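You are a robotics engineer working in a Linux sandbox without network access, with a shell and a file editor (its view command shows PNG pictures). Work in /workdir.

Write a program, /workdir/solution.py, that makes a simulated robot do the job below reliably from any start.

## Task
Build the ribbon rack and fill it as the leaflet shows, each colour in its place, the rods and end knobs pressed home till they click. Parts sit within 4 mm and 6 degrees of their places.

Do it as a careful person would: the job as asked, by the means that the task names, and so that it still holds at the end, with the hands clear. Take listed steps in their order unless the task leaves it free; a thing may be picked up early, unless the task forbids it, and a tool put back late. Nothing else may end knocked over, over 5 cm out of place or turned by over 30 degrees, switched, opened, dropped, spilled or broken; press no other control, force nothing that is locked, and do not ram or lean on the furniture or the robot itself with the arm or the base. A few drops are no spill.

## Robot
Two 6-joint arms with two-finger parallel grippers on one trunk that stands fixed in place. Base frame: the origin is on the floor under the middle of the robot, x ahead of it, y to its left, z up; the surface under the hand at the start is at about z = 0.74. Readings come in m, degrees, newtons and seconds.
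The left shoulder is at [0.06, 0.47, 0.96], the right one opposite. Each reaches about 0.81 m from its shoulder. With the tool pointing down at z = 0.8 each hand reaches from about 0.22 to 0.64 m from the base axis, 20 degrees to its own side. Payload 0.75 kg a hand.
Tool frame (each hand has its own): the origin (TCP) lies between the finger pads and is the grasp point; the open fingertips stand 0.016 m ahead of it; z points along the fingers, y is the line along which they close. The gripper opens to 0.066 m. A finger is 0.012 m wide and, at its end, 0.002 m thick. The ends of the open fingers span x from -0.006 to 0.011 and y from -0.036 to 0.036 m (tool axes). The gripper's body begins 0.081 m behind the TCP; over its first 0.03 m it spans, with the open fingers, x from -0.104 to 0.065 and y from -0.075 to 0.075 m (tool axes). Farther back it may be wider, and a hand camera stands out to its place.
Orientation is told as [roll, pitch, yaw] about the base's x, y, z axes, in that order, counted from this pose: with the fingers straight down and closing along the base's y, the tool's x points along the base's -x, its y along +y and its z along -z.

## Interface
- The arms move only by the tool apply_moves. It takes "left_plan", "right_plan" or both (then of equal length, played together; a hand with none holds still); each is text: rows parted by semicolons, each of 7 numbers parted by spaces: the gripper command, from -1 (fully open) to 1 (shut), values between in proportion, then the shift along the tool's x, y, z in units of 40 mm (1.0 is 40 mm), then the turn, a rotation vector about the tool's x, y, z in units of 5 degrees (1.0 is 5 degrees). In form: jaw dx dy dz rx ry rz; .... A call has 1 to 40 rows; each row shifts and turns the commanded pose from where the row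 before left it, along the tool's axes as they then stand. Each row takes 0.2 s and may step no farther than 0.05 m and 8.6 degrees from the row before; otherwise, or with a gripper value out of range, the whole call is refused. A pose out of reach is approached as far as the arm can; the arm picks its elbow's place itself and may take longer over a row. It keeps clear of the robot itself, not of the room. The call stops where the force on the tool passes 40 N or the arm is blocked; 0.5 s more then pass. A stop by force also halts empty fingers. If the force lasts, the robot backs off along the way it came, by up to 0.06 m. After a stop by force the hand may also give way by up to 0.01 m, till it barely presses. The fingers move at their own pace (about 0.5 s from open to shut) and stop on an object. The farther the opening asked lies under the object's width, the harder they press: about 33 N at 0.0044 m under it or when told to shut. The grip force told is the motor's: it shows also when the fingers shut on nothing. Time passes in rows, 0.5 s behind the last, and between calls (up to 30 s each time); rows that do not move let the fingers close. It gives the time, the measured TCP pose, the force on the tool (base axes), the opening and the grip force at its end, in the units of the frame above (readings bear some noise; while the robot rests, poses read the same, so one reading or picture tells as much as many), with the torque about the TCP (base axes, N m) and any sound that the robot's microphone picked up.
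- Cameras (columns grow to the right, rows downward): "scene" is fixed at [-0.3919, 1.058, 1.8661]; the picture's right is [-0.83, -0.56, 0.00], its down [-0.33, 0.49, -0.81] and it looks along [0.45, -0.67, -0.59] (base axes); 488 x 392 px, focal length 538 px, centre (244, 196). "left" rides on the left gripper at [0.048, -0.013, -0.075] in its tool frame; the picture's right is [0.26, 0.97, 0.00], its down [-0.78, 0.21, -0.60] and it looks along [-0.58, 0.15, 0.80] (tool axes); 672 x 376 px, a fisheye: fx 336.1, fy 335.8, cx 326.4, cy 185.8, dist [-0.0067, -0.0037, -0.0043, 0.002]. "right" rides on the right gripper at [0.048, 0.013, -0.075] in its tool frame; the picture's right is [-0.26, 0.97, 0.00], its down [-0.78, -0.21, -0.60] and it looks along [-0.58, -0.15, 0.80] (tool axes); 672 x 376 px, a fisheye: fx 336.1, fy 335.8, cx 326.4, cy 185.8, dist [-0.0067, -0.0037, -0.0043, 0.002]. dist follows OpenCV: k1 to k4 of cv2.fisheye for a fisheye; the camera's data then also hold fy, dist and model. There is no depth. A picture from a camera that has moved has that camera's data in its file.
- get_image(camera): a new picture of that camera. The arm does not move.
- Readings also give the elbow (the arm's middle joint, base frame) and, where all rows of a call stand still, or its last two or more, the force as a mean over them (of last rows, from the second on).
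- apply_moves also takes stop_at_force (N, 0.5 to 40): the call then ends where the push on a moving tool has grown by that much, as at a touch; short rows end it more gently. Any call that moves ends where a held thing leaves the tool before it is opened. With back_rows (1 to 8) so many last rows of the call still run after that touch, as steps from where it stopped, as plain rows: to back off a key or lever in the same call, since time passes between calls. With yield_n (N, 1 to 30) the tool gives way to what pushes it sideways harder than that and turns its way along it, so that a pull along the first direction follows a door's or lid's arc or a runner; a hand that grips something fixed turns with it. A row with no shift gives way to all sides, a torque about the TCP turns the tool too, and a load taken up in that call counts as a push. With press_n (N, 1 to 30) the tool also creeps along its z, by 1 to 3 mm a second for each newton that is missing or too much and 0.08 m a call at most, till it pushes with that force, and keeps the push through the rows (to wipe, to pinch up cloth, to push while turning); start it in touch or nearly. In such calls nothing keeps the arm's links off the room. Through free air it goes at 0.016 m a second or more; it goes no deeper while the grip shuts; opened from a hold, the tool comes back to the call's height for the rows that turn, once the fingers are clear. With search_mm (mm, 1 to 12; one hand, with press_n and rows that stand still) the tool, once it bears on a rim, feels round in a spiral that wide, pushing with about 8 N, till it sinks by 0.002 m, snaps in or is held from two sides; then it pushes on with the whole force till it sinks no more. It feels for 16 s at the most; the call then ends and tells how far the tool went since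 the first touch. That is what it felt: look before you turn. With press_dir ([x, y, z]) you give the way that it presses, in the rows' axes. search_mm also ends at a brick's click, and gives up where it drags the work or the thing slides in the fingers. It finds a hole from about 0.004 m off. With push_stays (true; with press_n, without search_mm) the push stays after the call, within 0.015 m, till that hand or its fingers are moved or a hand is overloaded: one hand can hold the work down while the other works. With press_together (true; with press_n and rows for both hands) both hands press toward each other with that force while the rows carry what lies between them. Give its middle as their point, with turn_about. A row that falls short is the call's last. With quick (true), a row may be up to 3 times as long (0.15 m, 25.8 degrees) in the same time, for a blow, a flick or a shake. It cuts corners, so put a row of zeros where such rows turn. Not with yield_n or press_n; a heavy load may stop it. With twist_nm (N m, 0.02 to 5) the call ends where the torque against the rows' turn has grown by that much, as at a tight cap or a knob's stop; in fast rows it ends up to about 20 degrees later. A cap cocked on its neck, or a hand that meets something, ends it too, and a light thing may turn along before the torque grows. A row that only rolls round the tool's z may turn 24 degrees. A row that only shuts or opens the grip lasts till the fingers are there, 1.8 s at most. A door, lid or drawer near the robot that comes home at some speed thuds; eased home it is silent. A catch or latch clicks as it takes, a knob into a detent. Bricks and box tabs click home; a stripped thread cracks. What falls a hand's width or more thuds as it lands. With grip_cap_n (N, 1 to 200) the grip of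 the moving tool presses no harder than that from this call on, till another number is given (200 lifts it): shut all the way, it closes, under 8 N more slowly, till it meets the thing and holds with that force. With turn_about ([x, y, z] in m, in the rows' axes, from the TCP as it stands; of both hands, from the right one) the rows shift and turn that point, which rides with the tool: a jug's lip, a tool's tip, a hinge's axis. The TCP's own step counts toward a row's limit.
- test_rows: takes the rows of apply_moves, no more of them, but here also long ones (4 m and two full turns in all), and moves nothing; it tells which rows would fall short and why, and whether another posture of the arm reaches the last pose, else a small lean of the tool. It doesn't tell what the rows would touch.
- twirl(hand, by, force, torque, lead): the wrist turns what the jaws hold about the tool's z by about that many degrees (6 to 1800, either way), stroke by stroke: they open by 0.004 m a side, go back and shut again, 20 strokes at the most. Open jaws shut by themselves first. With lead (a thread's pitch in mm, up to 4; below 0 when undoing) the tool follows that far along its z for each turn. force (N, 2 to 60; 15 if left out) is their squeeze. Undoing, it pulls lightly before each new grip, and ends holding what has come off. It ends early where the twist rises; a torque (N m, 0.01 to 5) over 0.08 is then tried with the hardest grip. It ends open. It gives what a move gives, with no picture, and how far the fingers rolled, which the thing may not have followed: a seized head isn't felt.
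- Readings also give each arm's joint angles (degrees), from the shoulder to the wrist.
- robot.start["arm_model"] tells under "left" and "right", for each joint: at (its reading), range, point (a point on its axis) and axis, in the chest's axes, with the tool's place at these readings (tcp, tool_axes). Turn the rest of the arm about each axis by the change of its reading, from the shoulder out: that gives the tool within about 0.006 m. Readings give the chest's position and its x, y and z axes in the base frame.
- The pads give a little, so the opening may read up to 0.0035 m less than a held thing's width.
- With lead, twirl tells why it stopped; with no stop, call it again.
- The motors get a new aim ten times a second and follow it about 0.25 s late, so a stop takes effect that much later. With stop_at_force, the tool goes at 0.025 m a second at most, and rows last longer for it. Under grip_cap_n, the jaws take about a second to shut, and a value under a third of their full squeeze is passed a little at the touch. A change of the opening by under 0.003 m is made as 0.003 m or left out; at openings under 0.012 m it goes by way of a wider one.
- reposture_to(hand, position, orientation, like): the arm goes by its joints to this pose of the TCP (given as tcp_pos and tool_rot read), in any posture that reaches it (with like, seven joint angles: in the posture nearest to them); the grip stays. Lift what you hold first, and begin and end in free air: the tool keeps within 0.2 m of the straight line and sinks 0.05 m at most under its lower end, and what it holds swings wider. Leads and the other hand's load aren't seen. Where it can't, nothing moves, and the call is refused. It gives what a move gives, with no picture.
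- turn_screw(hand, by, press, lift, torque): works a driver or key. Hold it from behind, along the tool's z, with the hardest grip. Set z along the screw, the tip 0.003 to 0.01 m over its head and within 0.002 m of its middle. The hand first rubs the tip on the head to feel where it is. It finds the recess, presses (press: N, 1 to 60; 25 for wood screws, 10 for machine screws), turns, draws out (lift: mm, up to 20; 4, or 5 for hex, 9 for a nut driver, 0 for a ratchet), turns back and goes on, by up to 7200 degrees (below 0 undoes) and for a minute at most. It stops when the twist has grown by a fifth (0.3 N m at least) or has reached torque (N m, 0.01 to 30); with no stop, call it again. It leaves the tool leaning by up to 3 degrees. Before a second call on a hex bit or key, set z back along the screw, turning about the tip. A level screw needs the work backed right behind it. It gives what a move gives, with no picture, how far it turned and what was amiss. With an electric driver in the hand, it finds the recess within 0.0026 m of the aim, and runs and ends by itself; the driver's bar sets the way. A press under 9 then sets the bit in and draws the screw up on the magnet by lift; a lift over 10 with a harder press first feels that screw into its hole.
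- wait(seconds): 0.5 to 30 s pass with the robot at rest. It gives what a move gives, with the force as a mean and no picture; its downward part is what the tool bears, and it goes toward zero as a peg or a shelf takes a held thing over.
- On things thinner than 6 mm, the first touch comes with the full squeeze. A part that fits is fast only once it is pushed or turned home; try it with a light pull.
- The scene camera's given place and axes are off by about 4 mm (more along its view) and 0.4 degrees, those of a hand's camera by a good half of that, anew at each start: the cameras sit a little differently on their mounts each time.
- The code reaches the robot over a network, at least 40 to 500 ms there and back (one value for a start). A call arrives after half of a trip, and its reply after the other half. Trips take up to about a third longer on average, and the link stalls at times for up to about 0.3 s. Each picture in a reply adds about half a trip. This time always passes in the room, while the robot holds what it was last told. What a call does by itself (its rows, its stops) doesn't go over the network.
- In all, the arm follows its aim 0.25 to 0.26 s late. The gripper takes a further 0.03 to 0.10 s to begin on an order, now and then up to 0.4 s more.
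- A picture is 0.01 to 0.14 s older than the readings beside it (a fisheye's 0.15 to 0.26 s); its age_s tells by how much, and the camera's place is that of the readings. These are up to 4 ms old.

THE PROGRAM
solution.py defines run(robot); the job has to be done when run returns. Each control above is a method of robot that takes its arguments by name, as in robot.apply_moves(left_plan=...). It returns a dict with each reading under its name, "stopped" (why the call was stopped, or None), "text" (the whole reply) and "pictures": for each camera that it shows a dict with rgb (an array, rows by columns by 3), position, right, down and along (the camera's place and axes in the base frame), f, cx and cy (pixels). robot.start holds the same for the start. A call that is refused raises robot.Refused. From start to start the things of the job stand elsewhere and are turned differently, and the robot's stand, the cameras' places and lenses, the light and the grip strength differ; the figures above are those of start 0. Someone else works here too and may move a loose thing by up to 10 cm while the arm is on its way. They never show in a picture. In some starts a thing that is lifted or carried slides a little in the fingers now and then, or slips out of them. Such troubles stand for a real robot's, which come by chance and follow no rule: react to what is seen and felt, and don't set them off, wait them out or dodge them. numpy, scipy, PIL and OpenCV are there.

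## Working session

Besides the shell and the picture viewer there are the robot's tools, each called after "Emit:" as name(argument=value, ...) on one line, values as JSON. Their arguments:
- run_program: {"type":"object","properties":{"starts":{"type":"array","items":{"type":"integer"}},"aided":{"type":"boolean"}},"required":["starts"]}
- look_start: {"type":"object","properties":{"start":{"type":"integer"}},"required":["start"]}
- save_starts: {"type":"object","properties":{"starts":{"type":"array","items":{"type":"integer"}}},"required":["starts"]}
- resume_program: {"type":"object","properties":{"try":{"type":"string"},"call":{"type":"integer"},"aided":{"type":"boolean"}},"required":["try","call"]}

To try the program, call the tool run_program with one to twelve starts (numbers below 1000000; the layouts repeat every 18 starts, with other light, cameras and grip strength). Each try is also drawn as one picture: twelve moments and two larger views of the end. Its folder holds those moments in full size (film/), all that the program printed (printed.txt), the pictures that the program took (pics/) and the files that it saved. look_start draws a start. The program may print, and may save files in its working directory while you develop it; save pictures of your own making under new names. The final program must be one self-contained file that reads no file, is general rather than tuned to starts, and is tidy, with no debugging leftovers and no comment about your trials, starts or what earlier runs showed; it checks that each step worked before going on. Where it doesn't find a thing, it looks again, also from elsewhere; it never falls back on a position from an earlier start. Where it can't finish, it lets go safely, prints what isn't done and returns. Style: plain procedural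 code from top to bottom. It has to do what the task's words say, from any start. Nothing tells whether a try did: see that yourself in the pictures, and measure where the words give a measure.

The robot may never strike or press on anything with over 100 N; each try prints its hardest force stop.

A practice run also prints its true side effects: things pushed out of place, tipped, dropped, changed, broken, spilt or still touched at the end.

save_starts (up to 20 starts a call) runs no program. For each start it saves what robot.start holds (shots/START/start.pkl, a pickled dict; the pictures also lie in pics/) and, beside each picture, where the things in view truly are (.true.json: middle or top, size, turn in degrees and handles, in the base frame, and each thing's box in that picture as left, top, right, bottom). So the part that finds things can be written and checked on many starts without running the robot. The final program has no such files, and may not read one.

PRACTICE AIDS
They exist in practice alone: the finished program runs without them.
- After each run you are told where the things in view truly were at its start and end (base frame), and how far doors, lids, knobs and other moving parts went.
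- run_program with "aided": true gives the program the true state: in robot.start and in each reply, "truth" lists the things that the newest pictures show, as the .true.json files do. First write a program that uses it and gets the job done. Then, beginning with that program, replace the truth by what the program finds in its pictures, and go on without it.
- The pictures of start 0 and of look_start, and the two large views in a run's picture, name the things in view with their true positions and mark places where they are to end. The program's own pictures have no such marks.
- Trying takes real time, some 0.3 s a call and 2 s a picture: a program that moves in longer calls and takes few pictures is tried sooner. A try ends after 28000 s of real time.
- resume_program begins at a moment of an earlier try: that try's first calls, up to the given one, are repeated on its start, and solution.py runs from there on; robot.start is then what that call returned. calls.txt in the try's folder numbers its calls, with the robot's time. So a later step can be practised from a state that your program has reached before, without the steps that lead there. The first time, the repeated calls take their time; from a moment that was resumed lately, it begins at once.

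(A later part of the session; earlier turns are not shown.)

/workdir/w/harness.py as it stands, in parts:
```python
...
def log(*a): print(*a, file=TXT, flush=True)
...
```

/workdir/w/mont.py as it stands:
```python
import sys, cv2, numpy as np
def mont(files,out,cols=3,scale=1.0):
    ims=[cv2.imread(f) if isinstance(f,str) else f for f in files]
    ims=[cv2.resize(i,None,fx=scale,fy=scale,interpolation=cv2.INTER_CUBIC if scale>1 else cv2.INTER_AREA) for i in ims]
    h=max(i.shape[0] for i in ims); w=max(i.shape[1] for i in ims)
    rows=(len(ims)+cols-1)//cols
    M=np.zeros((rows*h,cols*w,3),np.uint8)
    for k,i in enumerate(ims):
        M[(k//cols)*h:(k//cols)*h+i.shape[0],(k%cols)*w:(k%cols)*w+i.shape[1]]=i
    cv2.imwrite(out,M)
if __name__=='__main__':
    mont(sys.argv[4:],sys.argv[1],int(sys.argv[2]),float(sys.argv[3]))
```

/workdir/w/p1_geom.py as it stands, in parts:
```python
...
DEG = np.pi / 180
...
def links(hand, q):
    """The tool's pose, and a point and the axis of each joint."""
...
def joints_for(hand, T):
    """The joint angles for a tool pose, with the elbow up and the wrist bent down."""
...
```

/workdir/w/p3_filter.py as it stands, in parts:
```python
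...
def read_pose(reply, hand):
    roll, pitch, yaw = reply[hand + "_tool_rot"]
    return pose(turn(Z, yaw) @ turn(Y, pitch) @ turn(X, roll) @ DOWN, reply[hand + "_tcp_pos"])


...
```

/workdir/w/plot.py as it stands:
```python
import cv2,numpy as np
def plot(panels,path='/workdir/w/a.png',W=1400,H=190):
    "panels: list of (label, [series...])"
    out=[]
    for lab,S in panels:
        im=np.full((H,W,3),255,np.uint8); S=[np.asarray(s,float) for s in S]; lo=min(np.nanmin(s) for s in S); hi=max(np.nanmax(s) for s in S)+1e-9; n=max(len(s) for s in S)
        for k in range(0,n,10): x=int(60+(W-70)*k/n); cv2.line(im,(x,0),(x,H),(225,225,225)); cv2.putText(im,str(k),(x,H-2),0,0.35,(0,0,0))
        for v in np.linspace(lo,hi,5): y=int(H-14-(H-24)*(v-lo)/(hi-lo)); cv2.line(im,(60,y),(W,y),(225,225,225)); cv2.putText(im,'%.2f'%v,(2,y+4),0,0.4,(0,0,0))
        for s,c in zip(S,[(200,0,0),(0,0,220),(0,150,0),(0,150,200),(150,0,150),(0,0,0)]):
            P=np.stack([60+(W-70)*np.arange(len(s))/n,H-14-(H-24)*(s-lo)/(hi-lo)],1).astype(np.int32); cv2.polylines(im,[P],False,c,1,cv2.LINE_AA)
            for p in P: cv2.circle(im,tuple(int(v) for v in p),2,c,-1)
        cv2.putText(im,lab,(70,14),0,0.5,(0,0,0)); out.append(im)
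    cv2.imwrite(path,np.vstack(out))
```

```bash
cd /workdir/w; cat build.py harness.py x1.py sh.py off.py j.py; python3 lay.py
```

```text
"""build.py EXP [RUN CALL]: dev build of solution.py"""
import sys,glob,base64,zlib
s=''.join(open(f).read() for f in sorted(glob.glob('/workdir/w/p[1-9]_*.py')))+open('/workdir/w/harness.py').read()
st='None'
if len(sys.argv)>2:
    run=glob.glob(f'/workdir/runs/{sys.argv[2]}*')[0]
    st=repr(base64.b64encode(zlib.compress(open(f'{run}/state{sys.argv[3]}.pkl','rb').read())))+f'\nCALL0 = {sys.argv[3]}'
s+=f'STATE = {st}\n'+open(f'/workdir/w/{sys.argv[1]}.py').read()
compile(s,'s','exec'); open('/workdir/solution.py','w').write(s)


# ---------------------------------------------------------------- dev harness
import pickle, time, traceback, base64, zlib
np.set_printoptions(precision=2, suppress=True, linewidth=200)
LOG, TXT = [], open('log.txt', 'w')
def log(*a): print(*a, file=TXT, flush=True)
def tw(T): return to_twist(T) * np.r_[[1e3] * 3, [1 / DEG] * 3]
def wtw(A, B):
    "B relative to A, in room axes"
    return np.r_[(B[:3, 3] - A[:3, 3]) * 1e3, rotation_vector(B[:3, :3] @ A[:3, :3].T) / DEG]
def sup(view): return ' '.join(f"{n.replace('finger','f').replace('spool ','s').replace(' ','').replace('left','').replace('right','')}:{c}/{s:.2f}" for n,m in view['marks'].items() for c,s in [support(m)] if 'finger' not in n or s<0.85)
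def dump():
    return pickle.dumps(({n: {k: v for k, v in t.items() if k != 'shape'} | {'colour': t['shape'] and t['shape']['colour']} for n, t in things.items()}, arms, {k: v for k, v in world.items() if k not in ('robot', 'reply')}))
def undump(b):
    T, A, W = pickle.loads(b)
    for n, t in T.items():
        c = t.pop('colour'); things[n].update(t)
        if c: things[n]['shape']['colour'] = c
    for h in A: arms[h].update(A[h])
    world.update(W)
class Rec:
    def __init__(s, robot): s.robot = robot; s.start = robot.start; s.Refused = robot.Refused; s.n = CALL0; s.p = 0
    def __getattr__(s, name):
        def f(**kw):
            r = getattr(s.robot, name)(**kw); s.n += 1
            if name == 'get_image':
                p = dict(r['pictures'][kw['camera']]); cv2.imwrite(f'v{s.n:04d}.png', p.pop('rgb')[:, :, ::-1])
                LOG.append(dict(n=s.n, name=name, hand=kw['camera'], picture=p, truth=r.get('truth')))
            else:
                LOG.append(dict(n=s.n, name=name, kw=kw, reply={k: v for k, v in r.items() if k != 'pictures'}, aim={h: arms[h]['aim'] for h in HANDS}, ways={h: arms[h]['ways'] for h in HANDS}))
                snd = [l for l in r['text'].split('\n') if 'sound' in l.lower() or 'hear' in l.lower()]
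                if snd or r['stopped']: log('  #%d' % s.n, 'STOP' if r['stopped'] else '', r['stopped'] or '', *snd)
            return r
        return f
CALL0 = 0
_make_view, _fit, _drive = make_view, fit, drive
def make_view(hand, picture):
    v = _make_view(hand, picture); v['log'] = LOG[-1]; v['log']['state'] = zlib.compress(dump(), 1) if KEEP else None; return v
KEEP = True
def fit(view, sought=()):
    _fit(view, sought); view['log']['marks'] = view['marks']; log('  #%d' % view['log']['n'], view['hand'][0], 'see', sup(view))
def drive(paths, *a, **k):
    _drive(paths, *a, **k); r = world['reply']
    for h, p in paths.items():
        log('  #%d' % world['robot'].n, h[0], 't%.0f' % r['clock'], 'n%d' % len(p), 'at', (where(h)[:3, 3] * 1e3).round(0), 'err', wtw(p[-1], where(h)).round(1) if p else '', 'F', r[h + '_wrist_force'], 'gap %.1f' % (r[h + '_finger_gap'] * 1e3), 'g', r[h + '_grip_force'])
def mark(tag):
    n = world['robot'].n; log('==', tag, 'call', n); open(f'state{n}.pkl', 'wb').write(dump())
def run(robot):
    t = time.time(); robot = Rec(robot)
    try:
        start_arms(robot); add_parts()
        if STATE: undump(zlib.decompress(base64.b64decode(STATE))); take_reply(robot.start)
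        main()
    except Exception:
        log(traceback.format_exc()); print(traceback.format_exc()[-600:])
    finally:
        mark('end'); pickle.dump(LOG, open('log.pkl', 'wb')); print('calls', robot.n, 'real %.0f' % (time.time() - t))
def servo(hand, goal, n=4, tol=0.5, step=10, see=True):
    for i in range(n):
        move(hand, goal(), step)
        if see: look(hand)
        e = wtw(goal(), where(hand)); log('   servo', i, e.round(1), 'slack', arms[hand]['slack'].T.ravel())
        if np.linalg.norm(e[:3]) < tol: break
def main():
    survey(); mark('survey')
    travel({'left': tool_pose([0.3, 0.3, 1.05], -30, 10)})
    h = 'right'
    def at(z, dx=0, dy=0): return where('base') @ shift(SLOT_X + dx, SLOT_Y + dy, z) @ tool_pose([0, 0, 0], 90, 5)
    log('ease', ease(h, at(0)), joints_for(h, at(0)))
    travel({h: at(90)}); look(h)
    servo(h, lambda: at(50), 4, 0.2)
    servo(h, lambda: at(30), 4, 0.2)
    servo(h, lambda: at(30, 2, 0), 3, 0.2)
    servo(h, lambda: at(30, 2, -2), 3, 0.2)
    servo(h, lambda: at(31, 0, -2), 3, 0.2)
    servo(h, lambda: at(22), 4, 0.3)
    mark('over')
    move(h, at(1), 5); look(h)
    mark('in')
    B, G = where('base'), on('base', h)
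    for a in (-10, -20, -35, -50):
        hand_over('base', h)
        drive({h: [B @ pose(turn(Z, b)) @ G for b in np.linspace(heading(inverse(B) @ where('base')), a, 6)[1:]]}, free=False)
        hand_over('base', None); loosen('base', spread([4, 4, 0], [0, 0, 3]))
        log('lag', joints_for(h, arms[h]['aim']) - joints_for(h, arms[h]['read']), world['reply'][h + '_wrist_torque'])
        look(h, ['base']); log('base', tw(inverse(B) @ where('base')))
    move(h, moved(where(h), Z * 0.1)); look(h)
"""sh.py RUN cols scale call.. : overlays of a run's pictures -> a.png"""
import sys,glob,pickle,cv2,numpy as np
from mont import mont
run=glob.glob(f'/workdir/runs/{sys.argv[1]}*')[0]; L={e['n']:e for e in pickle.load(open(run+'/log.pkl','rb'))}
sc=float(sys.argv[3]); ims=[]
for a in sys.argv[4:]:
    n=int(a.rstrip('p')); e=L[n]; im=cv2.resize(cv2.imread(f'{run}/v{n:04d}.png'),None,fx=sc,fy=sc,interpolation=cv2.INTER_CUBIC)
    if not a.endswith('p'):
      for m in e.get('marks',{}).values():
        for u0,u1,k,g in m: cv2.circle(im,(int((u0+.5)*sc*8-4),int((u1+.5)*sc*8-4)),8,((0,255,0) if k!=1 else (255,255,0)) if g else ((0,0,255) if k!=1 else (255,0,255)),-1,cv2.LINE_AA,3)
    if e['hand']!='scene': im=cv2.rotate(im,cv2.ROTATE_180)
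    cv2.putText(im,f"{n} {e['hand']}",(5,18),0,0.6,(0,255,255),1); ims.append(im)
mont(ims,'/workdir/w/a.png',int(sys.argv[2]),1)
import sys,pickle,time,os; os.environ['OPENBLAS_NUM_THREADS']='1'; sys.path.insert(0,'/workdir/w')
from mont import mont
import glob
exec(compile(''.join(open(f).read() for f in sorted(glob.glob('/workdir/w/p[1-9]_*.py'))),'core','exec'))
np.set_printoptions(precision=2,suppress=True,linewidth=170)
def overlay(view,sc=2,text=''):
    im=cv2.resize(np.clip(view['image'][:,:,::-1],0,255).astype(np.uint8),None,fx=sc,fy=sc,interpolation=cv2.INTER_CUBIC)
    for m in view['marks'].values():
        for u0,u1,k,g in m:
            cv2.circle(im,(int((u0+.5)*sc*8-4),int((u1+.5)*sc*8-4)),9,((0,255,0) if k!=1 else (255,255,0)) if g else ((0,0,255) if k!=1 else (255,0,255)),-1,cv2.LINE_AA,3)
    im=cv2.rotate(im,cv2.ROTATE_180); cv2.putText(im,text,(5,18),0,0.6,(0,255,255),1); return im
def sup(view): return ' '.join(f"{n.replace('finger','f').replace('spool ','s').replace(' ','')}:{c}/{s:.2f}" for n,m in view['marks'].items() for c,s in [support(m)])
class Geo:
    """collects edge residuals and solves for offsets of faces"""
    def __init__(s): s.rows=[]; s.cols={}
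    def add(s,v,width=6):
        names=[n for n in v['marks'] if seen(v,n)]
        if not names: return
        e=visible_edges(v,names); eye=v['hand']+' eye'
        off,sc=edge_candidates(v,e,names,np.full(len(e['kind']),float(width)))
        sl=edge_slopes(v,e,[on(eye,n) for n in names])[1][:,:3]*MM
        for i in range(len(sc)):
            n=names[e['thing'][i]]
            if 'finger' in n or sc[i,0]<0.3 or sc[i,1]>0.7*sc[i,0]: continue
            E=things[n]['shape']['edges']; p=e['local'][i]; d=np.linalg.norm(E[:,:3]-p,axis=1); k=d.argmin(); p=p/MM; kind=n.split()[0]; row={}
            def radial():
                if kind=='bar': c=np.array([0,np.sign(p[1])*50,p[2]])
                elif kind=='upright': c=min([np.array([x,p[1],z]) for x,z in ROD_HOLES],key=lambda c:np.linalg.norm(c-p))
                elif kind=='base': c=np.array([BAR_X,BAR_Y+np.sign(p[1]-BAR_Y)*BAR_LEGS,0])
                else: c=np.array([0,p[1],0])
                return c,unit(p-c),np.linalg.norm(p-c)
            if d[k]<1e-7: faces=[E[k,6:9],E[k,9:12]]
            else: faces=[None]
            for j,f in enumerate(faces):
                c,u,r=radial()
                if f is None or (j==1 and abs(abs(f@u)-1)<1e-4 and r<30 and (kind in('rod','knob','spool') or r<6)):
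                    row[kind,'r',round(r,1)]=sl[i]@u
                    if kind in('upright','base'):
                        for a in ((0,2) if kind=='upright' else (0,1)): row[kind,'hole%.0f,%.0f'%(c[0],c[1]),'xyz'[a]]=sl[i][a]
                else:
                    g=f*np.sign(f[abs(f).argmax()]); row[kind,str(g.round(1)+0),round(g@p,1)]=sl[i]@g
            s.rows.append((row,off[i,0]))
    def solve(s,only=None):
        keys=sorted({k for r,_ in s.rows for k in r},key=str); ix={k:i for i,k in enumerate(keys)}
        A=np.zeros((len(s.rows),len(keys))); b=np.array([o for _,o in s.rows])
        for i,(r,_) in enumerate(s.rows):
            for k,x in r.items(): A[i,ix[k]]=x
        x=np.zeros(len(keys))
        for c in (5,3,2,1,.6,.6):
            w=1/(1+((b-A@x)/c)**2)**2; H=A.T@(A*w[:,None])+np.eye(len(keys))*0.3; x=np.linalg.solve(H,A.T@(w*b))
        sd=np.sqrt(np.diag(np.linalg.inv(H))); last=None
        for k,d,e in zip(keys,x,sd):
            if e<0.6 and (not only or k[0] in only):
                if k[0]!=last: print('\n'+k[0],end=': '); last=k[0]
                print(k[1],k[2],'%+.2f'%d,end=' | ')
        print()
exec(open('/workdir/w/off.py').read())
run=glob.glob(f'/workdir/runs/{sys.argv[1]}*')[0]; h=sys.argv[2]; L=pickle.load(open(run+'/log.pkl','rb')); prev=None
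for e in L:
    if 'reply' not in e: continue
    r=e['reply']; qm=joints_for(h,read_pose(r,h)); qc=joints_for(h,e['aim'][h]); qr=np.delete(r[h+'_joint angles'],2)
    T,P,A=links(h,qm); tau=np.einsum('ij,ij->i',A,np.cross(T[:3,3]-P,r[h+'_wrist_force'])+r[h+'_wrist_torque'])
    if prev is not None and int(sys.argv[3])<=e['n']<=int(sys.argv[4]):
        k=[1,2,4]; print(e['n'],'dcmd',(qc-prev[1])[k],'dq',(qm-prev[0])[k],'lag',(qc-qm)[k],'F',r[h+'_wrist_force'])
    prev=qm,qc
0 base [0.453, -0.111] yaw -13.0 slotL/R 0.66 0.60 up [0.458, 0.303] -3.0 tray [ 0.444 -0.392] 12 -3.0 bar ([0.335, 0.163, 0.766], -132.0, 0)
1 base [0.507, -0.037] yaw -10.0 slotL/R 0.64 0.69 up [0.481, 0.385] -4.0 tray [ 0.478 -0.32 ] 12 -7.0 bar ([0.362, 0.272, 0.768], -94.0, 0)
2 base [0.438, -0.009] yaw -170.0 slotL/R 0.67 0.54 up [0.466, 0.37] 0.0 tray [ 0.445 -0.337] 12 8.0 bar ([0.314, 0.312, 0.753], 86.0, 108)
3 base [0.427, -0.083] yaw 66.0 slotL/R 0.59 0.53 up [0.451, 0.335] -1.0 tray [ 0.44  -0.403] 12 4.0 bar ([0.331, 0.253, 0.766], -55.0, 0)
4 base [0.475, -0.083] yaw -1.0 slotL/R 0.64 0.63 up [0.516, 0.37] 0.0 tray [ 0.484 -0.351] 12 -8.0 bar ([0.355, 0.213, 0.763], -75.0, 4)
5 base [0.389, -0.001] yaw -79.0 slotL/R 0.62 0.62 up [0.416, 0.42] 0.0 tray [ 0.419 -0.314] 12 3.0 bar ([0.261, 0.222, 0.763], 72.0, 3)
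6 base [0.434, -0.023] yaw -13.0 slotL/R 0.59 0.66 up [0.448, 0.394] 3.0 tray [ 0.458 -0.312] 12 -2.0 bar ([0.316, 0.391, 0.763], -79.0, 3)
7 base [0.439, -0.089] yaw -2.0 slotL/R 0.63 0.60 up [0.447, 0.315] -3.0 tray [ 0.437 -0.414] 12 -1.0 bar ([0.329, 0.202, 0.768], -93.0, 0)
8 base [0.461, -0.036] yaw 17.0 slotL/R 0.58 0.64 up [0.457, 0.393] -12.0 tray [ 0.452 -0.352] 12 5.0 bar ([0.303, 0.325, 0.763], 54.0, 109)
9 base [0.471, -0.061] yaw 2.0 slotL/R 0.62 0.64 up [0.467, 0.356] -2.0 tray [ 0.457 -0.34 ] 12 5.0 bar ([0.332, 0.169, 0.76], 118.0, 0)
10 base [0.477, -0.037] yaw 24.0 slotL/R 0.59 0.65 up [0.51, 0.387] 0.0 tray [ 0.483 -0.364] 12 -3.0 bar ([0.382, 0.332, 0.766], -95.0, 0)
11 base [0.464, -0.067] yaw -8.0 slotL/R 0.63 0.64 up [0.456, 0.379] 1.0 tray [ 0.474 -0.335] 12 0.0 bar ([0.329, 0.199, 0.763], -39.0, 4)
12 base [0.463, -0.024] yaw -172.0 slotL/R 0.70 0.54 up [0.417, 0.391] 1.0 tray [ 0.424 -0.318] 12 -1.0 bar ([0.308, 0.268, 0.768], -89.0, 0)
13 base [0.49, 0.012] yaw 24.0 slotL/R 0.56 0.69 up [0.52, 0.423] -3.0 tray [ 0.488 -0.301] 12 -2.0 bar ([0.403, 0.308, 0.768], -93.0, 0)
14 base [0.49, 0.028] yaw 6.0 slotL/R 0.57 0.72 up [0.453, 0.46] 4.0 tray [ 0.428 -0.258] 12 -2.0 bar ([0.341, 0.269, 0.764], 58.0, 5)
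15 base [0.428, -0.127] yaw 1.0 slotL/R 0.65 0.57 up [0.434, 0.275] 11.0 tray [ 0.449 -0.43 ] 12 -8.0 bar ([0.33, 0.059, 0.76], 141.0, 0)
16 base [0.402, -0.153] yaw -174.0 slotL/R 0.78 0.41 up [0.405, 0.249] 3.0 tray [ 0.402 -0.456] 12 4.0 bar ([0.3, 0.123, 0.768], -87.0, 0)
17 base [0.392, -0.192] yaw -86.0 slotL/R 0.79 0.49 up [0.402, 0.241] -3.0 tray [ 0.4   -0.504] 12 -4.0 bar ([0.283, 0.128, 0.768], -93.0, 0)
```

View /workdir/start0/pics/000_scene.png

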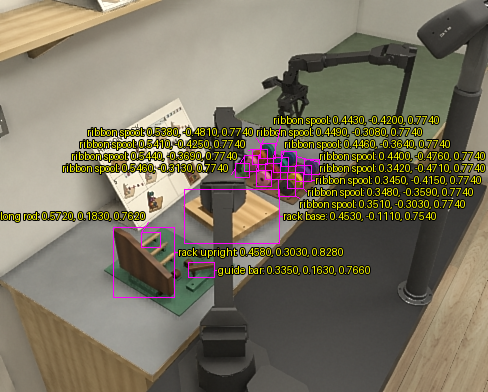

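```bash
cd /workdir; ls runs; ls runs/006*/ | head -80; cat runs/006*/log.txt | cut -c1-220 | head -90
```

```text
002_start1
003_start0
004_start7
005_start13
005_start17
005_start2
005_start4
005_start6
005_start7
006_start7
007_start7
008_start7
009_start7
calls.txt
film
film.png
log.pkl
log.txt
pics
printed.txt
solution.py
state13.pkl
state58.pkl
state60.pkl
state70.pkl
v0002.png
v0003.png
v0005.png
v0006.png
v0008.png
v0009.png
v0011.png
v0013.png
v0016.png
v0018.png
v0020.png
v0022.png
v0024.png
v0026.png
v0028.png
v0030.png
v0032.png
v0034.png
v0036.png
v0038.png
v0040.png
v0042.png
v0044.png
v0046.png
v0048.png
v0050.png
v0052.png
v0054.png
v0056.png
v0058.png
v0060.png
v0062.png
v0064.png
v0066.png
v0068.png
v0070.png
  #1 l t3 n8 at [ 306.  260. 1040.] err [-1.2 -0.4  1.  -0.6  0.3  0.1] F [3.8, -4.4, 1.5] gap 65.9 g 0.0
  #1 r t3 n5 at [ 306. -379. 1039.] err [-1.   1.3  0.1  0.2  0.  -0. ] F [3.8, 0.5, 0.9] gap 65.9 g 0.1
  #2 l see mat:53/0.96 up:105/1.00 rod1:34/0.97 rod2:32/0.81 rod3:30/0.97 knob1:16/0.94 knob2:11/1.00 knob3:16/0.88
  #3 r see tray:135/0.93 s1:26/0.73 s2:25/1.00 s3:26/1.00 s4:33/0.94 s5:25/0.92 s6:25/0.96 s7:24/0.96 s8:17/0.71 s9:18/0.94 s10:18/1.00 s11:20/0.95 s12:26/0.81
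  #4 l t6 n6 at [ 270.  293. 1017.] err [ 1.2  1.6  0.7 -0.  -0.6 -0.1] F [4.5, -2.5, 2.8] gap 65.9 g 0.0
  #4 r t6 n6 at [ 275. -350. 1017.] err [ 0.5 -2.2  1.  -0.5 -0.6 -0.1] F [3.8, 2.1, 2.9] gap 65.9 g 0.1
  #5 l see mat:106/0.77 up:101/0.96 rod1:44/0.77 rod2:38/0.87 rod3:37/0.76 knob1:16/1.00 knob2:20/0.65
  #6 r see tray:85/0.96 s1:30/0.97 s2:31/1.00 s3:37/0.95 s4:36/0.92 s5:15/0.93 s6:25/0.92 s7:29/0.79 s8:30/0.83 s9:0/0.00 s10:20/1.00 s11:23/0.91 s12:26/0.92
  #7 l t10 n9 at [ 269.  137. 1014.] err [-0.  -0.5 -2.1  0.5 -0.2 -0.1] F [-2.4, 5.7, -3.4] gap 65.9 g 0.1
  #7 r t10 n9 at [ 275. -499. 1017.] err [ 1.   0.9  0.1  0.6 -0.8  0.1] F [2.1, -0.4, 0.3] gap 65.9 g 0.0
  #8 l see mat:35/0.77 up:98/1.00 rod1:36/0.94 rod2:37/0.86 rod3:35/0.91 knob1:18/0.94 knob2:16/1.00 knob3:16/1.00
  #9 r see tray:104/0.97 s1:15/0.87 s2:34/0.91 s3:31/1.00 s4:29/1.00 s5:28/0.89 s6:29/0.86 s7:23/1.00 s8:24/1.00 s9:26/0.96 s10:26/0.92 s11:20/0.90 s12:19/1.00
  #10 l t15 n13 at [349.  30. 983.] err [-1.1 -0.5 -1.1  0.2  0.2  0.2] F [1.3, -1.5, 2.4] gap 65.9 g 0.0
  #11 l see mat:38/0.92 tray:35/0.97 base:178/0.97 rod1:49/0.96 rod2:43/0.95 s5:21/0.95 s6:4/0.75 s9:30/0.93 s10:21/0.81 s11:18/0.89 s12:18/0.83
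  #11 l see mat:38/0.92 tray:36/0.97 base:168/0.36 rod1:49/0.96 rod2:43/0.95 s5:21/0.95 s6:4/1.00 s9:30/0.93 s10:21/0.81 s11:18/0.89 s12:18/0.78
  #11 l see mat:38/0.92 tray:36/0.94 base:161/0.81 rod1:49/0.96 rod2:43/0.95 s5:22/1.00 s6:4/1.00 s9:30/0.93 s10:21/0.81 s11:18/0.89 s12:18/0.78
  #11 l see mat:38/0.92 tray:36/0.97 base:172/0.16 rod1:49/0.96 rod2:43/0.95 s5:21/0.95 s6:4/1.00 s9:30/0.93 s10:21/0.81 s11:18/0.89 s12:18/0.78
base True [438.13 -91.2  768.01  -0.03  -0.    -1.87]
  #12 r t19 n10 at [ 325. -217.  978.] err [ 2.  -2.  -5.5 -1.4  0.2 -0. ] F [0.3, 1.0, 2.4] gap 65.9 g 0.1
  #13 r see mat:21/0.90 tray:58/0.97 base:177/0.94 rod1:28/1.00 rod2:6/0.50 s5:32/1.00 s6:40/0.95 s7:36/0.92 s8:18/0.78 s9:26/0.96 s10:33/0.91 s11:33/0.94 s12:34/0.94
  #13 r see mat:21/0.90 tray:59/0.97 base:157/0.45 rod1:28/1.00 rod2:6/0.67 s5:32/1.00 s6:41/0.98 s7:36/0.92 s8:18/0.78 s9:26/0.96 s10:33/0.88 s11:34/0.94 s12:34/0.94
  #13 r see mat:21/0.90 tray:58/0.97 base:200/0.67 rod1:28/0.96 rod2:6/0.67 s5:32/1.00 s6:41/0.98 s7:36/0.92 s8:18/0.78 s9:26/0.96 s10:33/0.91 s11:33/0.94 s12:34/0.94
  #13 r see mat:21/0.90 tray:59/0.97 base:178/0.40 rod1:28/1.00 rod2:6/0.67 s5:32/1.00 s6:41/0.98 s7:36/0.92 s8:18/0.78 s9:26/0.96 s10:33/0.88 s11:34/0.94 s12:34/0.94
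base True [438.13 -91.77 767.98  -0.02  -0.01  -1.84]
== survey call 13
  #14 l t23 n10 at [ 299.  302. 1051.] err [-0.7  1.9  1.3 -0.6  0.  -0.1] F [3.7, -3.0, 1.6] gap 65.9 g 0.1
ease 3.957091694004106 [ 47.84  64.04  39.62   3.37  72.56 -41.23]
  #15 r t26 n11 at [456. -19. 856.] err [ 1.2 -2.1 -2.2 -0.4  0.1 -0.1] F [-6.9, -9.0, -0.5] gap 65.9 g 0.0
  #16 r see mat:53/1.00 base:223/0.99 up:45/0.91 rod1:54/0.93 rod2:43/0.91 rod3:38/0.95 knob1:17/1.00 knob2:22/1.00 knob3:19/1.00
  #17 r t29 n4 at [455. -17. 816.] err [ 0.6  0.2 -2.1 -0.4  0.3  0.1] F [3.2, 2.5, 1.9] gap 65.9 g 0.0
  #18 r see mat:51/0.94 base:292/0.98 up:25/0.88 rod1:51/0.90 rod2:41/0.93 rod3:33/0.94 knob1:14/1.00 knob2:21/1.00 knob3:24/0.96
   servo 0 [ 0.3  0.6 -1.9 -0.4  0.2  0. ] slack [ 0.1  -0.88  0.62  0.52 -0.5  -0.18  0.08  0.3   1.    0.14  0.43  0.07]
  #19 r t30 n1 at [453. -19. 810.] err [-2.1 -1.8 -8.3 -0.8  0.7  0. ] F [5.0, 6.2, -0.5] gap 65.9 g 0.0
  #20 r see mat:42/0.95 base:293/0.99 up:17/0.82 rod1:51/0.90 rod2:40/0.90 rod3:33/0.94 knob1:14/0.93 knob2:20/0.95 knob3:28/0.86
   servo 1 [-2.  -1.1 -8.3 -0.8  0.7 -0. ] slack [ 0.09 -1.32  0.7   0.5  -0.64 -0.18  0.09  0.74  1.    0.14  0.47  0.07]
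  #21 r t32 n1 at [452. -19. 806.] err [ -3.   -2.6 -12.3  -0.8   0.7  -0.1] F [6.7, 6.8, -1.5] gap 65.9 g 0.0
  #22 r see mat:35/0.97 base:290/0.99 up:15/0.80 rod1:47/0.85 rod2:40/0.93 rod3:33/0.88 knob1:14/1.00 knob2:19/0.95 knob3:30/0.90
   servo 2 [ -2.7  -1.9 -12.4  -0.9   0.7  -0.1] slack [ 0.08 -1.7   0.23  0.49 -0.41 -0.2   0.1   0.87  0.83  0.14  0.41  0.08]
  #23 r t34 n2 at [457. -14. 824.] err [ 1.8  2.9  5.8  0.4 -0.2 -0. ] F [3.4, 3.2, -2.2] gap 65.9 g 0.1
  #24 r see mat:51/0.94 base:288/0.99 up:38/0.92 rod1:52/0.92 rod2:40/0.93 rod3:35/0.91 knob1:15/0.93 knob2:22/0.95 knob3:18/0.94
   servo 3 [ 2.   3.3  7.1  0.5 -0.3 -0.1] slack [ 0.08 -2.05  1.28  0.45 -0.97 -0.23  0.1   0.97  0.15  0.14  0.09  0.08]
  #25 r t36 n3 at [457. -15. 805.] err [ 1.9  1.3  6.9  0.4 -0.5  0.2] F [-1.0, -0.7, 1.1] gap 65.9 g 0.0
  #26 r see mat:49/0.96 base:288/0.96 up:18/0.83 rod1:50/0.90 rod2:40/0.95 rod3:33/0.88 knob1:14/0.93 knob2:20/0.95 knob3:24/0.96
   servo 0 [ 2.1  1.9  7.1  0.3 -0.5  0.2] slack [ 0.08 -1.8   1.52  0.45 -1.07 -0.16  0.09  1.11  0.26  0.14  0.15  0.07]
  #27 r t38 n1 at [455. -16. 800.] err [ 0.4  0.2  1.7  0.1 -0.3  0.2] F [0.9, 2.6, 2.0] gap 65.9 g 0.0
  #28 r see mat:39/0.92 base:281/1.00 up:15/0.80 rod1:47/0.89 rod2:40/0.90 rod3:33/0.85 knob1:14/1.00 knob2:19/0.89 knob3:27/0.93
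   servo 1 [ 0.8  0.8  1.7  0.1 -0.3  0.1] slack [ 0.08 -1.61  1.39  0.53 -1.   -0.09  0.09  1.17  0.22  0.16  0.11  0.13]
  #29 r t39 n1 at [455. -16. 800.] err [ 0.2  0.2  1.4  0.2 -0.2 -0. ] F [0.0, 0.4, -0.7] gap 65.9 g 0.1
  #30 r see mat:39/0.95 base:280/0.99 up:15/0.80 rod1:47/0.83 rod2:40/0.90 rod3:33/0.91 knob1:14/1.00 knob2:19/0.89 knob3:27/0.96
   servo 2 [ 0.5  0.8  1.3  0.1 -0.2 -0.1] slack [ 0.09 -0.83  1.23  0.52 -0.87 -0.08  0.09  0.59  0.17  0.15  0.09  0.13]
  #31 r t41 n1 at [456. -17. 799.] err [ 0.6  0.2  1.2  0.2 -0.2 -0.1] F [3.3, 2.6, 1.1] gap 65.9 g 0.2
  #32 r see mat:39/0.95 base:280/0.99 up:15/0.80 rod1:46/0.83 rod2:40/0.88 rod3:33/0.91 knob1:14/1.00 knob2:19/0.95 knob3:26/0.92
   servo 3 [ 0.6  0.7  1.   0.1 -0.2 -0.1] slack [ 0.09 -0.4   1.14  0.52 -0.81 -0.09  0.09  0.42  0.15  0.15  0.09  0.14]
  #33 r t43 n1 at [456. -18. 792.] err [-1.  -1.3 -5.9 -0.3  0.4 -0. ] F [-8.7, -9.4, 0.7] gap 65.9 g 0.1
  #34 r see mat:31/0.94 base:266/1.00 up:12/0.92 rod1:37/0.81 rod2:31/0.87 rod3:33/0.85 knob1:14/0.93 knob2:18/0.83 knob3:27/0.89
   servo 0 [-0.7 -0.6 -5.9 -0.4  0.4 -0.1] slack [ 0.1  -0.63  1.02  0.47 -0.72 -0.08  0.09  0.3   0.24  0.14  0.16  0.14]
  #35 r t44 n1 at [456. -18. 793.] err [-0.6 -1.1 -5.2 -0.4  0.3 -0.1] F [1.1, 2.2, 0.0] gap 65.9 g 0.1
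  #36 r see mat:31/1.00 base:267/1.00 up:13/0.92 rod1:39/0.85 rod2:32/0.78 rod3:33/0.94 knob1:14/0.93 knob2:18/0.94 knob3:26/0.88
   servo 1 [-0.3 -0.7 -5.  -0.5  0.3 -0.1] slack [ 0.1  -0.95  1.11  0.47 -0.76 -0.09  0.09  0.48  0.29  0.14  0.18  0.14]
  #37 r t46 n1 at [456. -18. 793.] err [-0.7 -1.2 -5.6 -0.5  0.3 -0. ] F [6.4, 6.6, 0.1] gap 65.9 g 0.0
  #38 r see mat:30/1.00 base:267/1.00 up:11/1.00 rod1:36/0.81 rod2:31/0.84 rod3:33/0.85 knob1:14/0.86 knob2:18/0.94 knob3:27/0.89
   servo 2 [-0.5 -0.9 -5.6 -0.5  0.4 -0.1] slack [ 0.1  -1.33  1.24  0.52 -0.83 -0.11  0.09  0.6   0.35  0.16  0.21  0.15]
  #39 r t48 n1 at [455. -21. 787.] err [ -2.2  -2.4 -11.   -0.8   0.9  -0.1] F [9.2, 10.9, -1.2] gap 65.9 g 0.0
  #40 r see mat:29/0.76 base:238/1.00 up:10/1.00 rod1:30/0.77 rod2:25/0.76 rod3:27/0.85 knob1:14/0.86 knob2:16/0.94 knob3:29/0.86
   servo 0 [ -1.8  -1.6 -10.8  -0.8   0.9  -0.1] slack [ 0.11 -2.08  1.39  0.45 -0.93 -0.11  0.08  0.81  0.4   0.14  0.25  0.15]
  #41 r t50 n2 at [458. -20. 797.] err [ 0.8 -1.5 -1.7 -0.2 -0.3  0. ] F [8.8, 10.3, -1.5] gap 65.9 g 0.1
  #42 r see mat:32/1.00 base:271/1.00 up:13/0.85 rod1:41/0.85 rod2:36/0.89 rod3:33/0.88 knob1:14/0.93 knob2:18/0.89 knob3:25/0.92
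   servo 1 [ 1.  -0.8 -1.6 -0.2 -0.3 -0. ] slack [ 0.11 -1.97  1.08  0.63 -0.76 -0.1   0.08  0.78  0.31  0.14  0.2   0.15]
  #43 r t51 n1 at [456. -19. 798.] err [-0.6 -0.7 -0.2  0.   0.2 -0. ] F [0.4, 0.2, -2.3] gap 65.9 g 0.0
  #44 r see mat:35/0.94 base:276/1.00 up:15/0.80 rod1:42/0.88 rod2:38/0.92 rod3:33/0.85 knob1:14/0.93 knob2:19/0.79 knob3:26/0.96
   servo 2 [-0.4  0.1 -0.3  0.   0.1 -0. ] slack [ 0.11 -1.86  0.79  0.57 -0.72 -0.1   0.08  0.75  0.23  0.14  0.22  0.14]
  #45 r t53 n1 at [456. -18. 800.] err [ 0.7  0.5  0.5 -0.  -0.2 -0. ] F [-0.7, -0.7, -2.3] gap 65.9 g 0.0
  #46 r see mat:39/0.92 base:279/1.00 up:15/0.80 rod1:46/0.91 rod2:39/0.87 rod3:33/0.91 knob1:14/1.00 knob2:19/0.95 knob3:26/0.92
   servo 0 [ 1.1  1.   0.8 -0.  -0.2 -0. ] slack [ 0.1  -1.95  0.95  0.65 -0.75 -0.14  0.07  0.77  0.27  0.14  0.24  0.11]
  #47 r t54 n1 at [456. -18. 801.] err [ 0.8  0.7  1.2  0.1 -0.2  0. ] F [5.9, 6.2, -2.5] gap 65.9 g 0.1
  #48 r see mat:41/0.95 base:279/0.99 up:15/0.80 rod1:47/0.91 rod2:39/0.87 rod3:33/0.91 knob1:14/1.00 knob2:19/0.95 knob3:25/0.96
   servo 1 [ 1.1  1.2  1.3  0.  -0.3 -0. ] slack [ 0.09 -1.96  1.05  0.69 -0.76 -0.15  0.08  0.77  0.3   0.16  0.24  0.12]
  #49 r t56 n1 at [455. -18. 799.] err [-0.2  0.7 -0.7  0.3  0.1 -0.1] F [0.1, 0.4, -2.7] gap 65.9 g 0.0
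  #50 r see mat:37/0.95 base:278/1.00 up:15/0.80 rod1:44/0.93 rod2:38/0.89 rod3:33/0.88 knob1:14/1.00 knob2:19/0.89 knob3:27/0.93
   servo 2 [-0.2  1.3 -0.6  0.2  0.1 -0.1] slack [ 0.1  -1.97  1.01  0.58 -0.69 -0.14  0.07  0.78  0.29  0.14  0.21  0.11]
  #51 r t58 n1 at [458. -15. 798.] err [ 2.8  1.   7.8  0.5 -0.9 -0.1] F [-7.7, -8.7, 0.1] gap 65.9 g 0.1
  #52 r see mat:46/0.89 base:278/0.99 up:16/0.81 rod1:48/0.88 rod2:38/0.89 rod3:33/0.91 knob1:14/0.93 knob2:19/0.84 knob3:23/0.87
   servo 0 [ 2.9  1.6  8.1  0.4 -0.9 -0.1] slack [ 0.11 -1.51  0.86  0.7  -0.58 -0.15  0.08  1.15  0.4   0.14  0.18  0.1 ]
  #53 r t59 n1 at [452. -18. 787.] err [-3.  -1.6 -3.4 -0.4  0.9  0.2] F [-8.5, -10.1, 0.7] gap 65.9 g 0.1
  #54 r see mat:28/0.64 base:255/1.00 up:10/1.00 rod1:34/0.82 rod2:25/0.88 rod3:28/0.89 knob1:14/1.00 knob2:16/0.94 knob3:31/0.87
   servo 1 [-2.7 -0.8 -3.2 -0.4  0.8  0.1] slack [ 0.11 -1.62  0.76  0.54 -0.73 -0.09  0.08  1.11  0.35  0.14  0.09  0.07]
  #55 r t61 n1 at [455. -18. 787.] err [-0.2 -1.9 -3.1 -0.5 -0.   0.2] F [-0.2, 0.7, -3.0] gap 65.9 g 0.1
  #56 r see mat:29/0.66 base:251/1.00 up:10/1.00 rod1:34/0.74 rod2:26/0.85 rod3:29/0.79 knob1:14/0.93 knob2:16/0.81 knob3:29/0.97
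   servo 2 [-0.1 -1.4 -2.8 -0.6 -0.   0.2] slack [ 0.1  -1.7   0.66  0.68 -0.73 -0.06  0.08  1.16  0.31  0.14  0.09  0.09]
  #57 r t63 n1 at [455. -17. 791.] err [ 0.5 -0.3  0.7  0.  -0.1 -0.1] F [0.8, 1.5, -2.0] gap 65.9 g 0.1
```

```bash
cd /workdir/w; python3 sh.py 006 2 1.0 2p 3p 11p 13p 16p 60p
```

```text
(no output)
```

View /workdir/w/a.png

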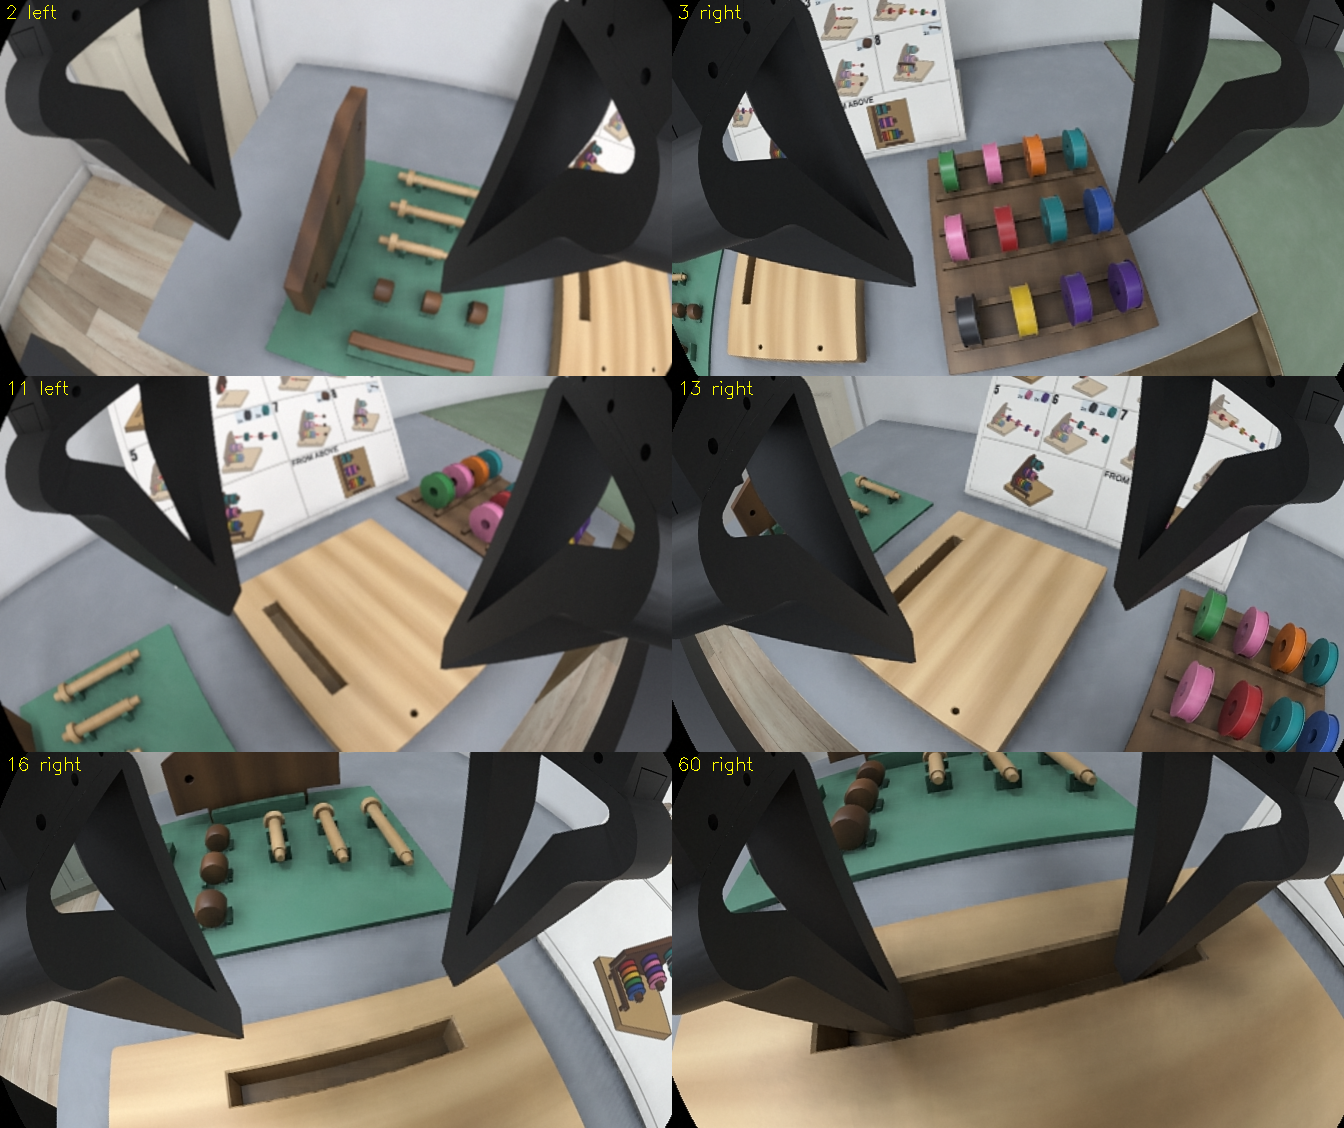

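```bash
cd /workdir/w; cat x2.py; cat > k.py <<'E'
exec(open('/workdir/w/off.py').read())
for rn,h in (('006','right'),('007','right'),('008','right'),('009','right')):
    run=glob.glob(f'/workdir/runs/{rn}*')[0]; L=pickle.load(open(run+'/log.pkl','rb')); R=[]
    for e in L:
        if 'reply' not in e or e['name']!='apply_moves': continue
        r=e['reply']; qm=joints_for(h,read_pose(r,h)); qc=joints_for(h,e['aim'][h])
        T,P,A=links(h,qm); tau=np.einsum('ij,ij->i',A,np.cross(T[:3,3]-P,r[h+'_wrist_force'])+r[h+'_wrist_torque'])
        R.append(np.r_[qc-qm,tau,qm])
    R=np.array(R); print(rn,len(R))
    if len(R)<10: continue
    for j in range(6):
        x,y=R[:,j],R[:,6+j]; k=np.polyfit(x*DEG,y,1); print('  j',j,'kp %.1f off %.2f'%tuple(k),'res Nm %.2f'%np.std(y-np.polyval(k,x*DEG)),'lag range',x.min().round(2),x.max().round(2),'tau range',y.min().round(2),y.max().round(2),'corr %.2f'%np.corrcoef(x,y)[0,1])
E
python3 k.py; cat j2.py
```

```text
def raw(h, dq, rest=2, n=1):
    arm = arms[h]; q = joints_for(h, arm['aim']); rows = []
    for k in range(n):
        for aim in line(arm['aim'], links(h, q + np.array(dq) * (k + 1) / n)[0], 49, 8.4):
            rows.append(np.r_[-1, to_twist(inverse(arm['aim']) @ aim) / np.repeat([0.04, 5 * DEG], 3)]); arm['aim'] = aim
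    rows += [np.r_[-1, np.zeros(6)]] * rest
    take_reply(world['robot'].apply_moves(**{h + '_plan': '; '.join(' '.join('%.6f' % v for v in r) for r in rows)}))
def rep(h, dq):
    arm = arms[h]; T = arm['aim'] = links(h, joints_for(h, arm['aim']) + dq)[0]; M = T[:3, :3] @ DOWN
    rpy = np.array([np.arctan2(M[2, 1], M[2, 2]), -np.arcsin(M[2, 0]), np.arctan2(M[1, 0], M[0, 0])]) / DEG
    take_reply(world['robot'].reposture_to(hand=h, position=[float(v) for v in T[:3, 3]], orientation=[float(v) for v in rpy]))
def main():
    h = 'right'; E = np.eye(6)
    for q, f in (([20, 52, 40, 0, 80, 0.], rep), ([20, 40, 65, 0, 50, 0.], lambda h, dq: raw(h, dq, 1))):
        travel({h: links(h, np.array(q))[0]}, 0.9)
        for j in (2, 1):
            f(h, E[j] * 3)
            for s, n in ((-0.4, 10 if j == 1 else 7), (0.4, 10 if j == 1 else 7)):
                for k in range(n): f(h, E[j] * s)
            f(h, -E[j] * 3)
    log(LOG[3]['reply']['text'], LOG[3]['reply']['clock'] - LOG[2]['reply']['clock'])
006 34
  j 0 kp -122.3 off 0.15 res Nm 0.36 lag range -0.6 0.21 tau range -0.48 2.44 corr -0.73
  j 1 kp -9.3 off -0.16 res Nm 1.19 lag range -3.16 0.51 tau range -2.62 2.28 corr -0.16
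  j 2 kp -18.6 off 0.25 res Nm 1.59 lag range -0.76 5.62 tau range -3.08 3.03 corr -0.21
  j 3 kp -1.6 off 0.00 res Nm 0.14 lag range -0.41 0.92 tau range -0.33 0.34 corr -0.05
  j 4 kp 12.2 off 0.09 res Nm 1.41 lag range -2.92 0.34 tau range -2.66 3.05 corr 0.09
  j 5 kp -13.2 off -0.04 res Nm 0.05 lag range -0.36 4.37 tau range -0.94 0.04 corr -0.98
007 61
  j 0 kp -2.3 off 0.05 res Nm 0.32 lag range -0.01 0.12 tau range -0.78 0.71 corr -0.00
  j 1 kp -26.6 off -0.37 res Nm 1.17 lag range -3.49 0.27 tau range -3.23 2.27 corr -0.35
  j 2 kp -87.8 off 2.51 res Nm 1.37 lag range 0.69 2.07 tau range -3.0 2.97 corr -0.34
  j 3 kp 3.6 off -0.00 res Nm 0.11 lag range -0.07 0.25 tau range -0.28 0.19 corr 0.05
  j 4 kp -51.4 off -0.30 res Nm 1.18 lag range -1.4 -0.32 tau range -2.75 2.3 corr -0.16
  j 5 kp 3.7 off 0.00 res Nm 0.02 lag range -0.11 0.14 tau range -0.04 0.06 corr 0.23
008 107
  j 0 kp 2.9 off -0.06 res Nm 0.30 lag range -0.86 0.13 tau range -0.7 0.62 corr 0.03
  j 1 kp -10.1 off -0.08 res Nm 0.92 lag range -1.3 -0.59 tau range -1.78 1.86 corr -0.03
  j 2 kp 8.0 off 0.15 res Nm 1.25 lag range 0.38 2.62 tau range -2.24 2.7 corr 0.07
  j 3 kp 17.3 off -0.03 res Nm 0.10 lag range -0.07 0.08 tau range -0.21 0.2 corr 0.12
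  j 4 kp -31.6 off -0.04 res Nm 0.91 lag range -1.43 -0.18 tau range -1.48 2.17 corr -0.20
  j 5 kp -0.2 off -0.00 res Nm 0.02 lag range -0.89 0.06 tau range -0.04 0.06 corr -0.04
009 40
  j 0 kp 26.3 off 0.05 res Nm 0.24 lag range -0.16 0.15 tau range -0.62 0.38 corr 0.10
  j 1 kp -15.3 off -0.21 res Nm 0.67 lag range -2.98 -0.17 tau range -1.09 1.66 corr -0.30
  j 2 kp -61.1 off -0.70 res Nm 1.25 lag range -0.92 0.66 tau range -2.49 2.06 corr -0.24
  j 3 kp 1.4 off -0.00 res Nm 0.07 lag range -0.34 0.38 tau range -0.14 0.12 corr 0.06
  j 4 kp -40.8 off -0.22 res Nm 0.79 lag range -0.49 0.44 tau range -1.58 1.34 corr -0.22
  j 5 kp 0.3 off -0.00 res Nm 0.02 lag range -0.39 0.39 tau range -0.04 0.04 corr 0.06
exec(open('/workdir/w/off.py').read())
from plot import plot
run=glob.glob(f'/workdir/runs/{sys.argv[1]}*')[0]; h=sys.argv[2]
L=[e for e in pickle.load(open(run+'/log.pkl','rb')) if 'right_tcp_pos' in e.get('reply',{})]
Qr=np.array([np.delete(e['reply'][h+'_joint angles'],2) for e in L]); C=np.array([joints_for(h,e['aim'][h]) for e in L])
F=np.array([e['reply'][h+'_wrist_force']+e['reply'][h+'_wrist_torque'] for e in L]); dC=np.diff(C,axis=0,prepend=C[:1]).clip(-1,1); dQ=np.diff(Qr,axis=0,prepend=Qr[:1]).clip(-1,1)
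plot([(f'q{j+1} lag(blue) dcmd(red) dq(green)',[(C-Qr)[:,j].clip(-3,3),dC[:,j],dQ[:,j]]) for j in (1,2,4)]+[('F',F[:,:3].T)],H=230)
```

```bash
cd /workdir/w; python3 j2.py 009 right; cp a.png b.png; python3 j2.py 008 right; python3 -c "
from mont import mont; import cv2
mont([cv2.imread('a.png'),cv2.imread('b.png')],'a.png',2,1)"; cat runs/008*/solution.py 2>/dev/null | tail -12; tail -22 ../runs/008*/solution.py; tail -16 ../runs/007*/solution.py
```

```text
        mark('end'); pickle.dump(LOG, open('log.pkl', 'wb')); print('calls', robot.n, 'real %.0f' % (time.time() - t))
STATE = None
def raw(h, dq, rest=2, n=1):
    arm = arms[h]; q = joints_for(h, arm['aim']); rows = []
    for k in range(n):
        for aim in line(arm['aim'], links(h, q + np.array(dq) * (k + 1) / n)[0], 49, 8.4):
            rows.append(np.r_[-1, to_twist(inverse(arm['aim']) @ aim) / np.repeat([0.04, 5 * DEG], 3)]); arm['aim'] = aim
    rows += [np.r_[-1, np.zeros(6)]] * rest
    take_reply(world['robot'].apply_moves(**{h + '_plan': '; '.join(' '.join('%.6f' % v for v in r) for r in rows)}))
def main():
    h = 'right'; E = np.eye(6)
    travel({h: links(h, np.array([20, 55, 40, 0, 80, 0.]))[0]}, 0.9)
    def rows(t): 
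        take_reply(world['robot'].apply_moves(right_plan=t)); r = world['reply']
        return '%.1f/%.2f' % (r['right_wrist_force'][0] * .94 + r['right_wrist_force'][1] * .34, joints_for(h, arms[h]['read'])[2])
    z = '; -1 0 0 0 0 0 0'
    for name, a in (('zero', '0 0 0 0 0 0'), ('1um', '0 0.000025 0 0 0 0'), ('0.1mm', '0 0.0025 0 0 0 0'), ('0.4mm', '0 0.01 0 0 0 0'), ('2mm', '0 0.05 0 0 0 0'), ('10mm', '0 0.25 0 0 0 0'), ('roll', '0 0 0 0 0 0.1')):
        b = ' '.join('%.6f' % -float(v) for v in a.split())
        log(name, *[rows('-1 ' + (a, b)[k % 2] + z) for k in range(10)])
    log('ramp x 0.1mm', *[rows('-1 -0.0025 0 0 0 0 0' + z) for k in range(24)])
    log('ramp y 0.1mm', *[rows('-1 0 0.0025 0 0 0 0' + z) for k in range(12)])
    log(world['robot'].test_rows(right_plan='-1 0 0 0.1 0 0 0')['text'])
    arm = arms[h]; q = joints_for(h, arm['aim']); rows = []
    for k in range(n):
        for aim in line(arm['aim'], links(h, q + np.array(dq) * (k + 1) / n)[0], 49, 8.4):
            rows.append(np.r_[-1, to_twist(inverse(arm['aim']) @ aim) / np.repeat([0.04, 5 * DEG], 3)]); arm['aim'] = aim
    rows += [np.r_[-1, np.zeros(6)]] * rest
    take_reply(world['robot'].apply_moves(**{h + '_plan': '; '.join(' '.join('%.6f' % v for v in r) for r in rows)}))
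def main():
    h = 'right'; E = np.eye(6)
    travel({h: links(h, np.array([20, 55, 40, 0, 80, 0.]))[0]}, 0.9)
    for j in (2, 1):
        raw(h, E[j] * 4, 0)
        for k in range(3): raw(h, np.zeros(6), 0)
        for s, n in ((-0.4, 12), (0.4, 10)):
            for k in range(n): raw(h, E[j] * s, 1)
        raw(h, -E[j] * 4, 0)
        for k in range(3): raw(h, np.zeros(6), 0)
```

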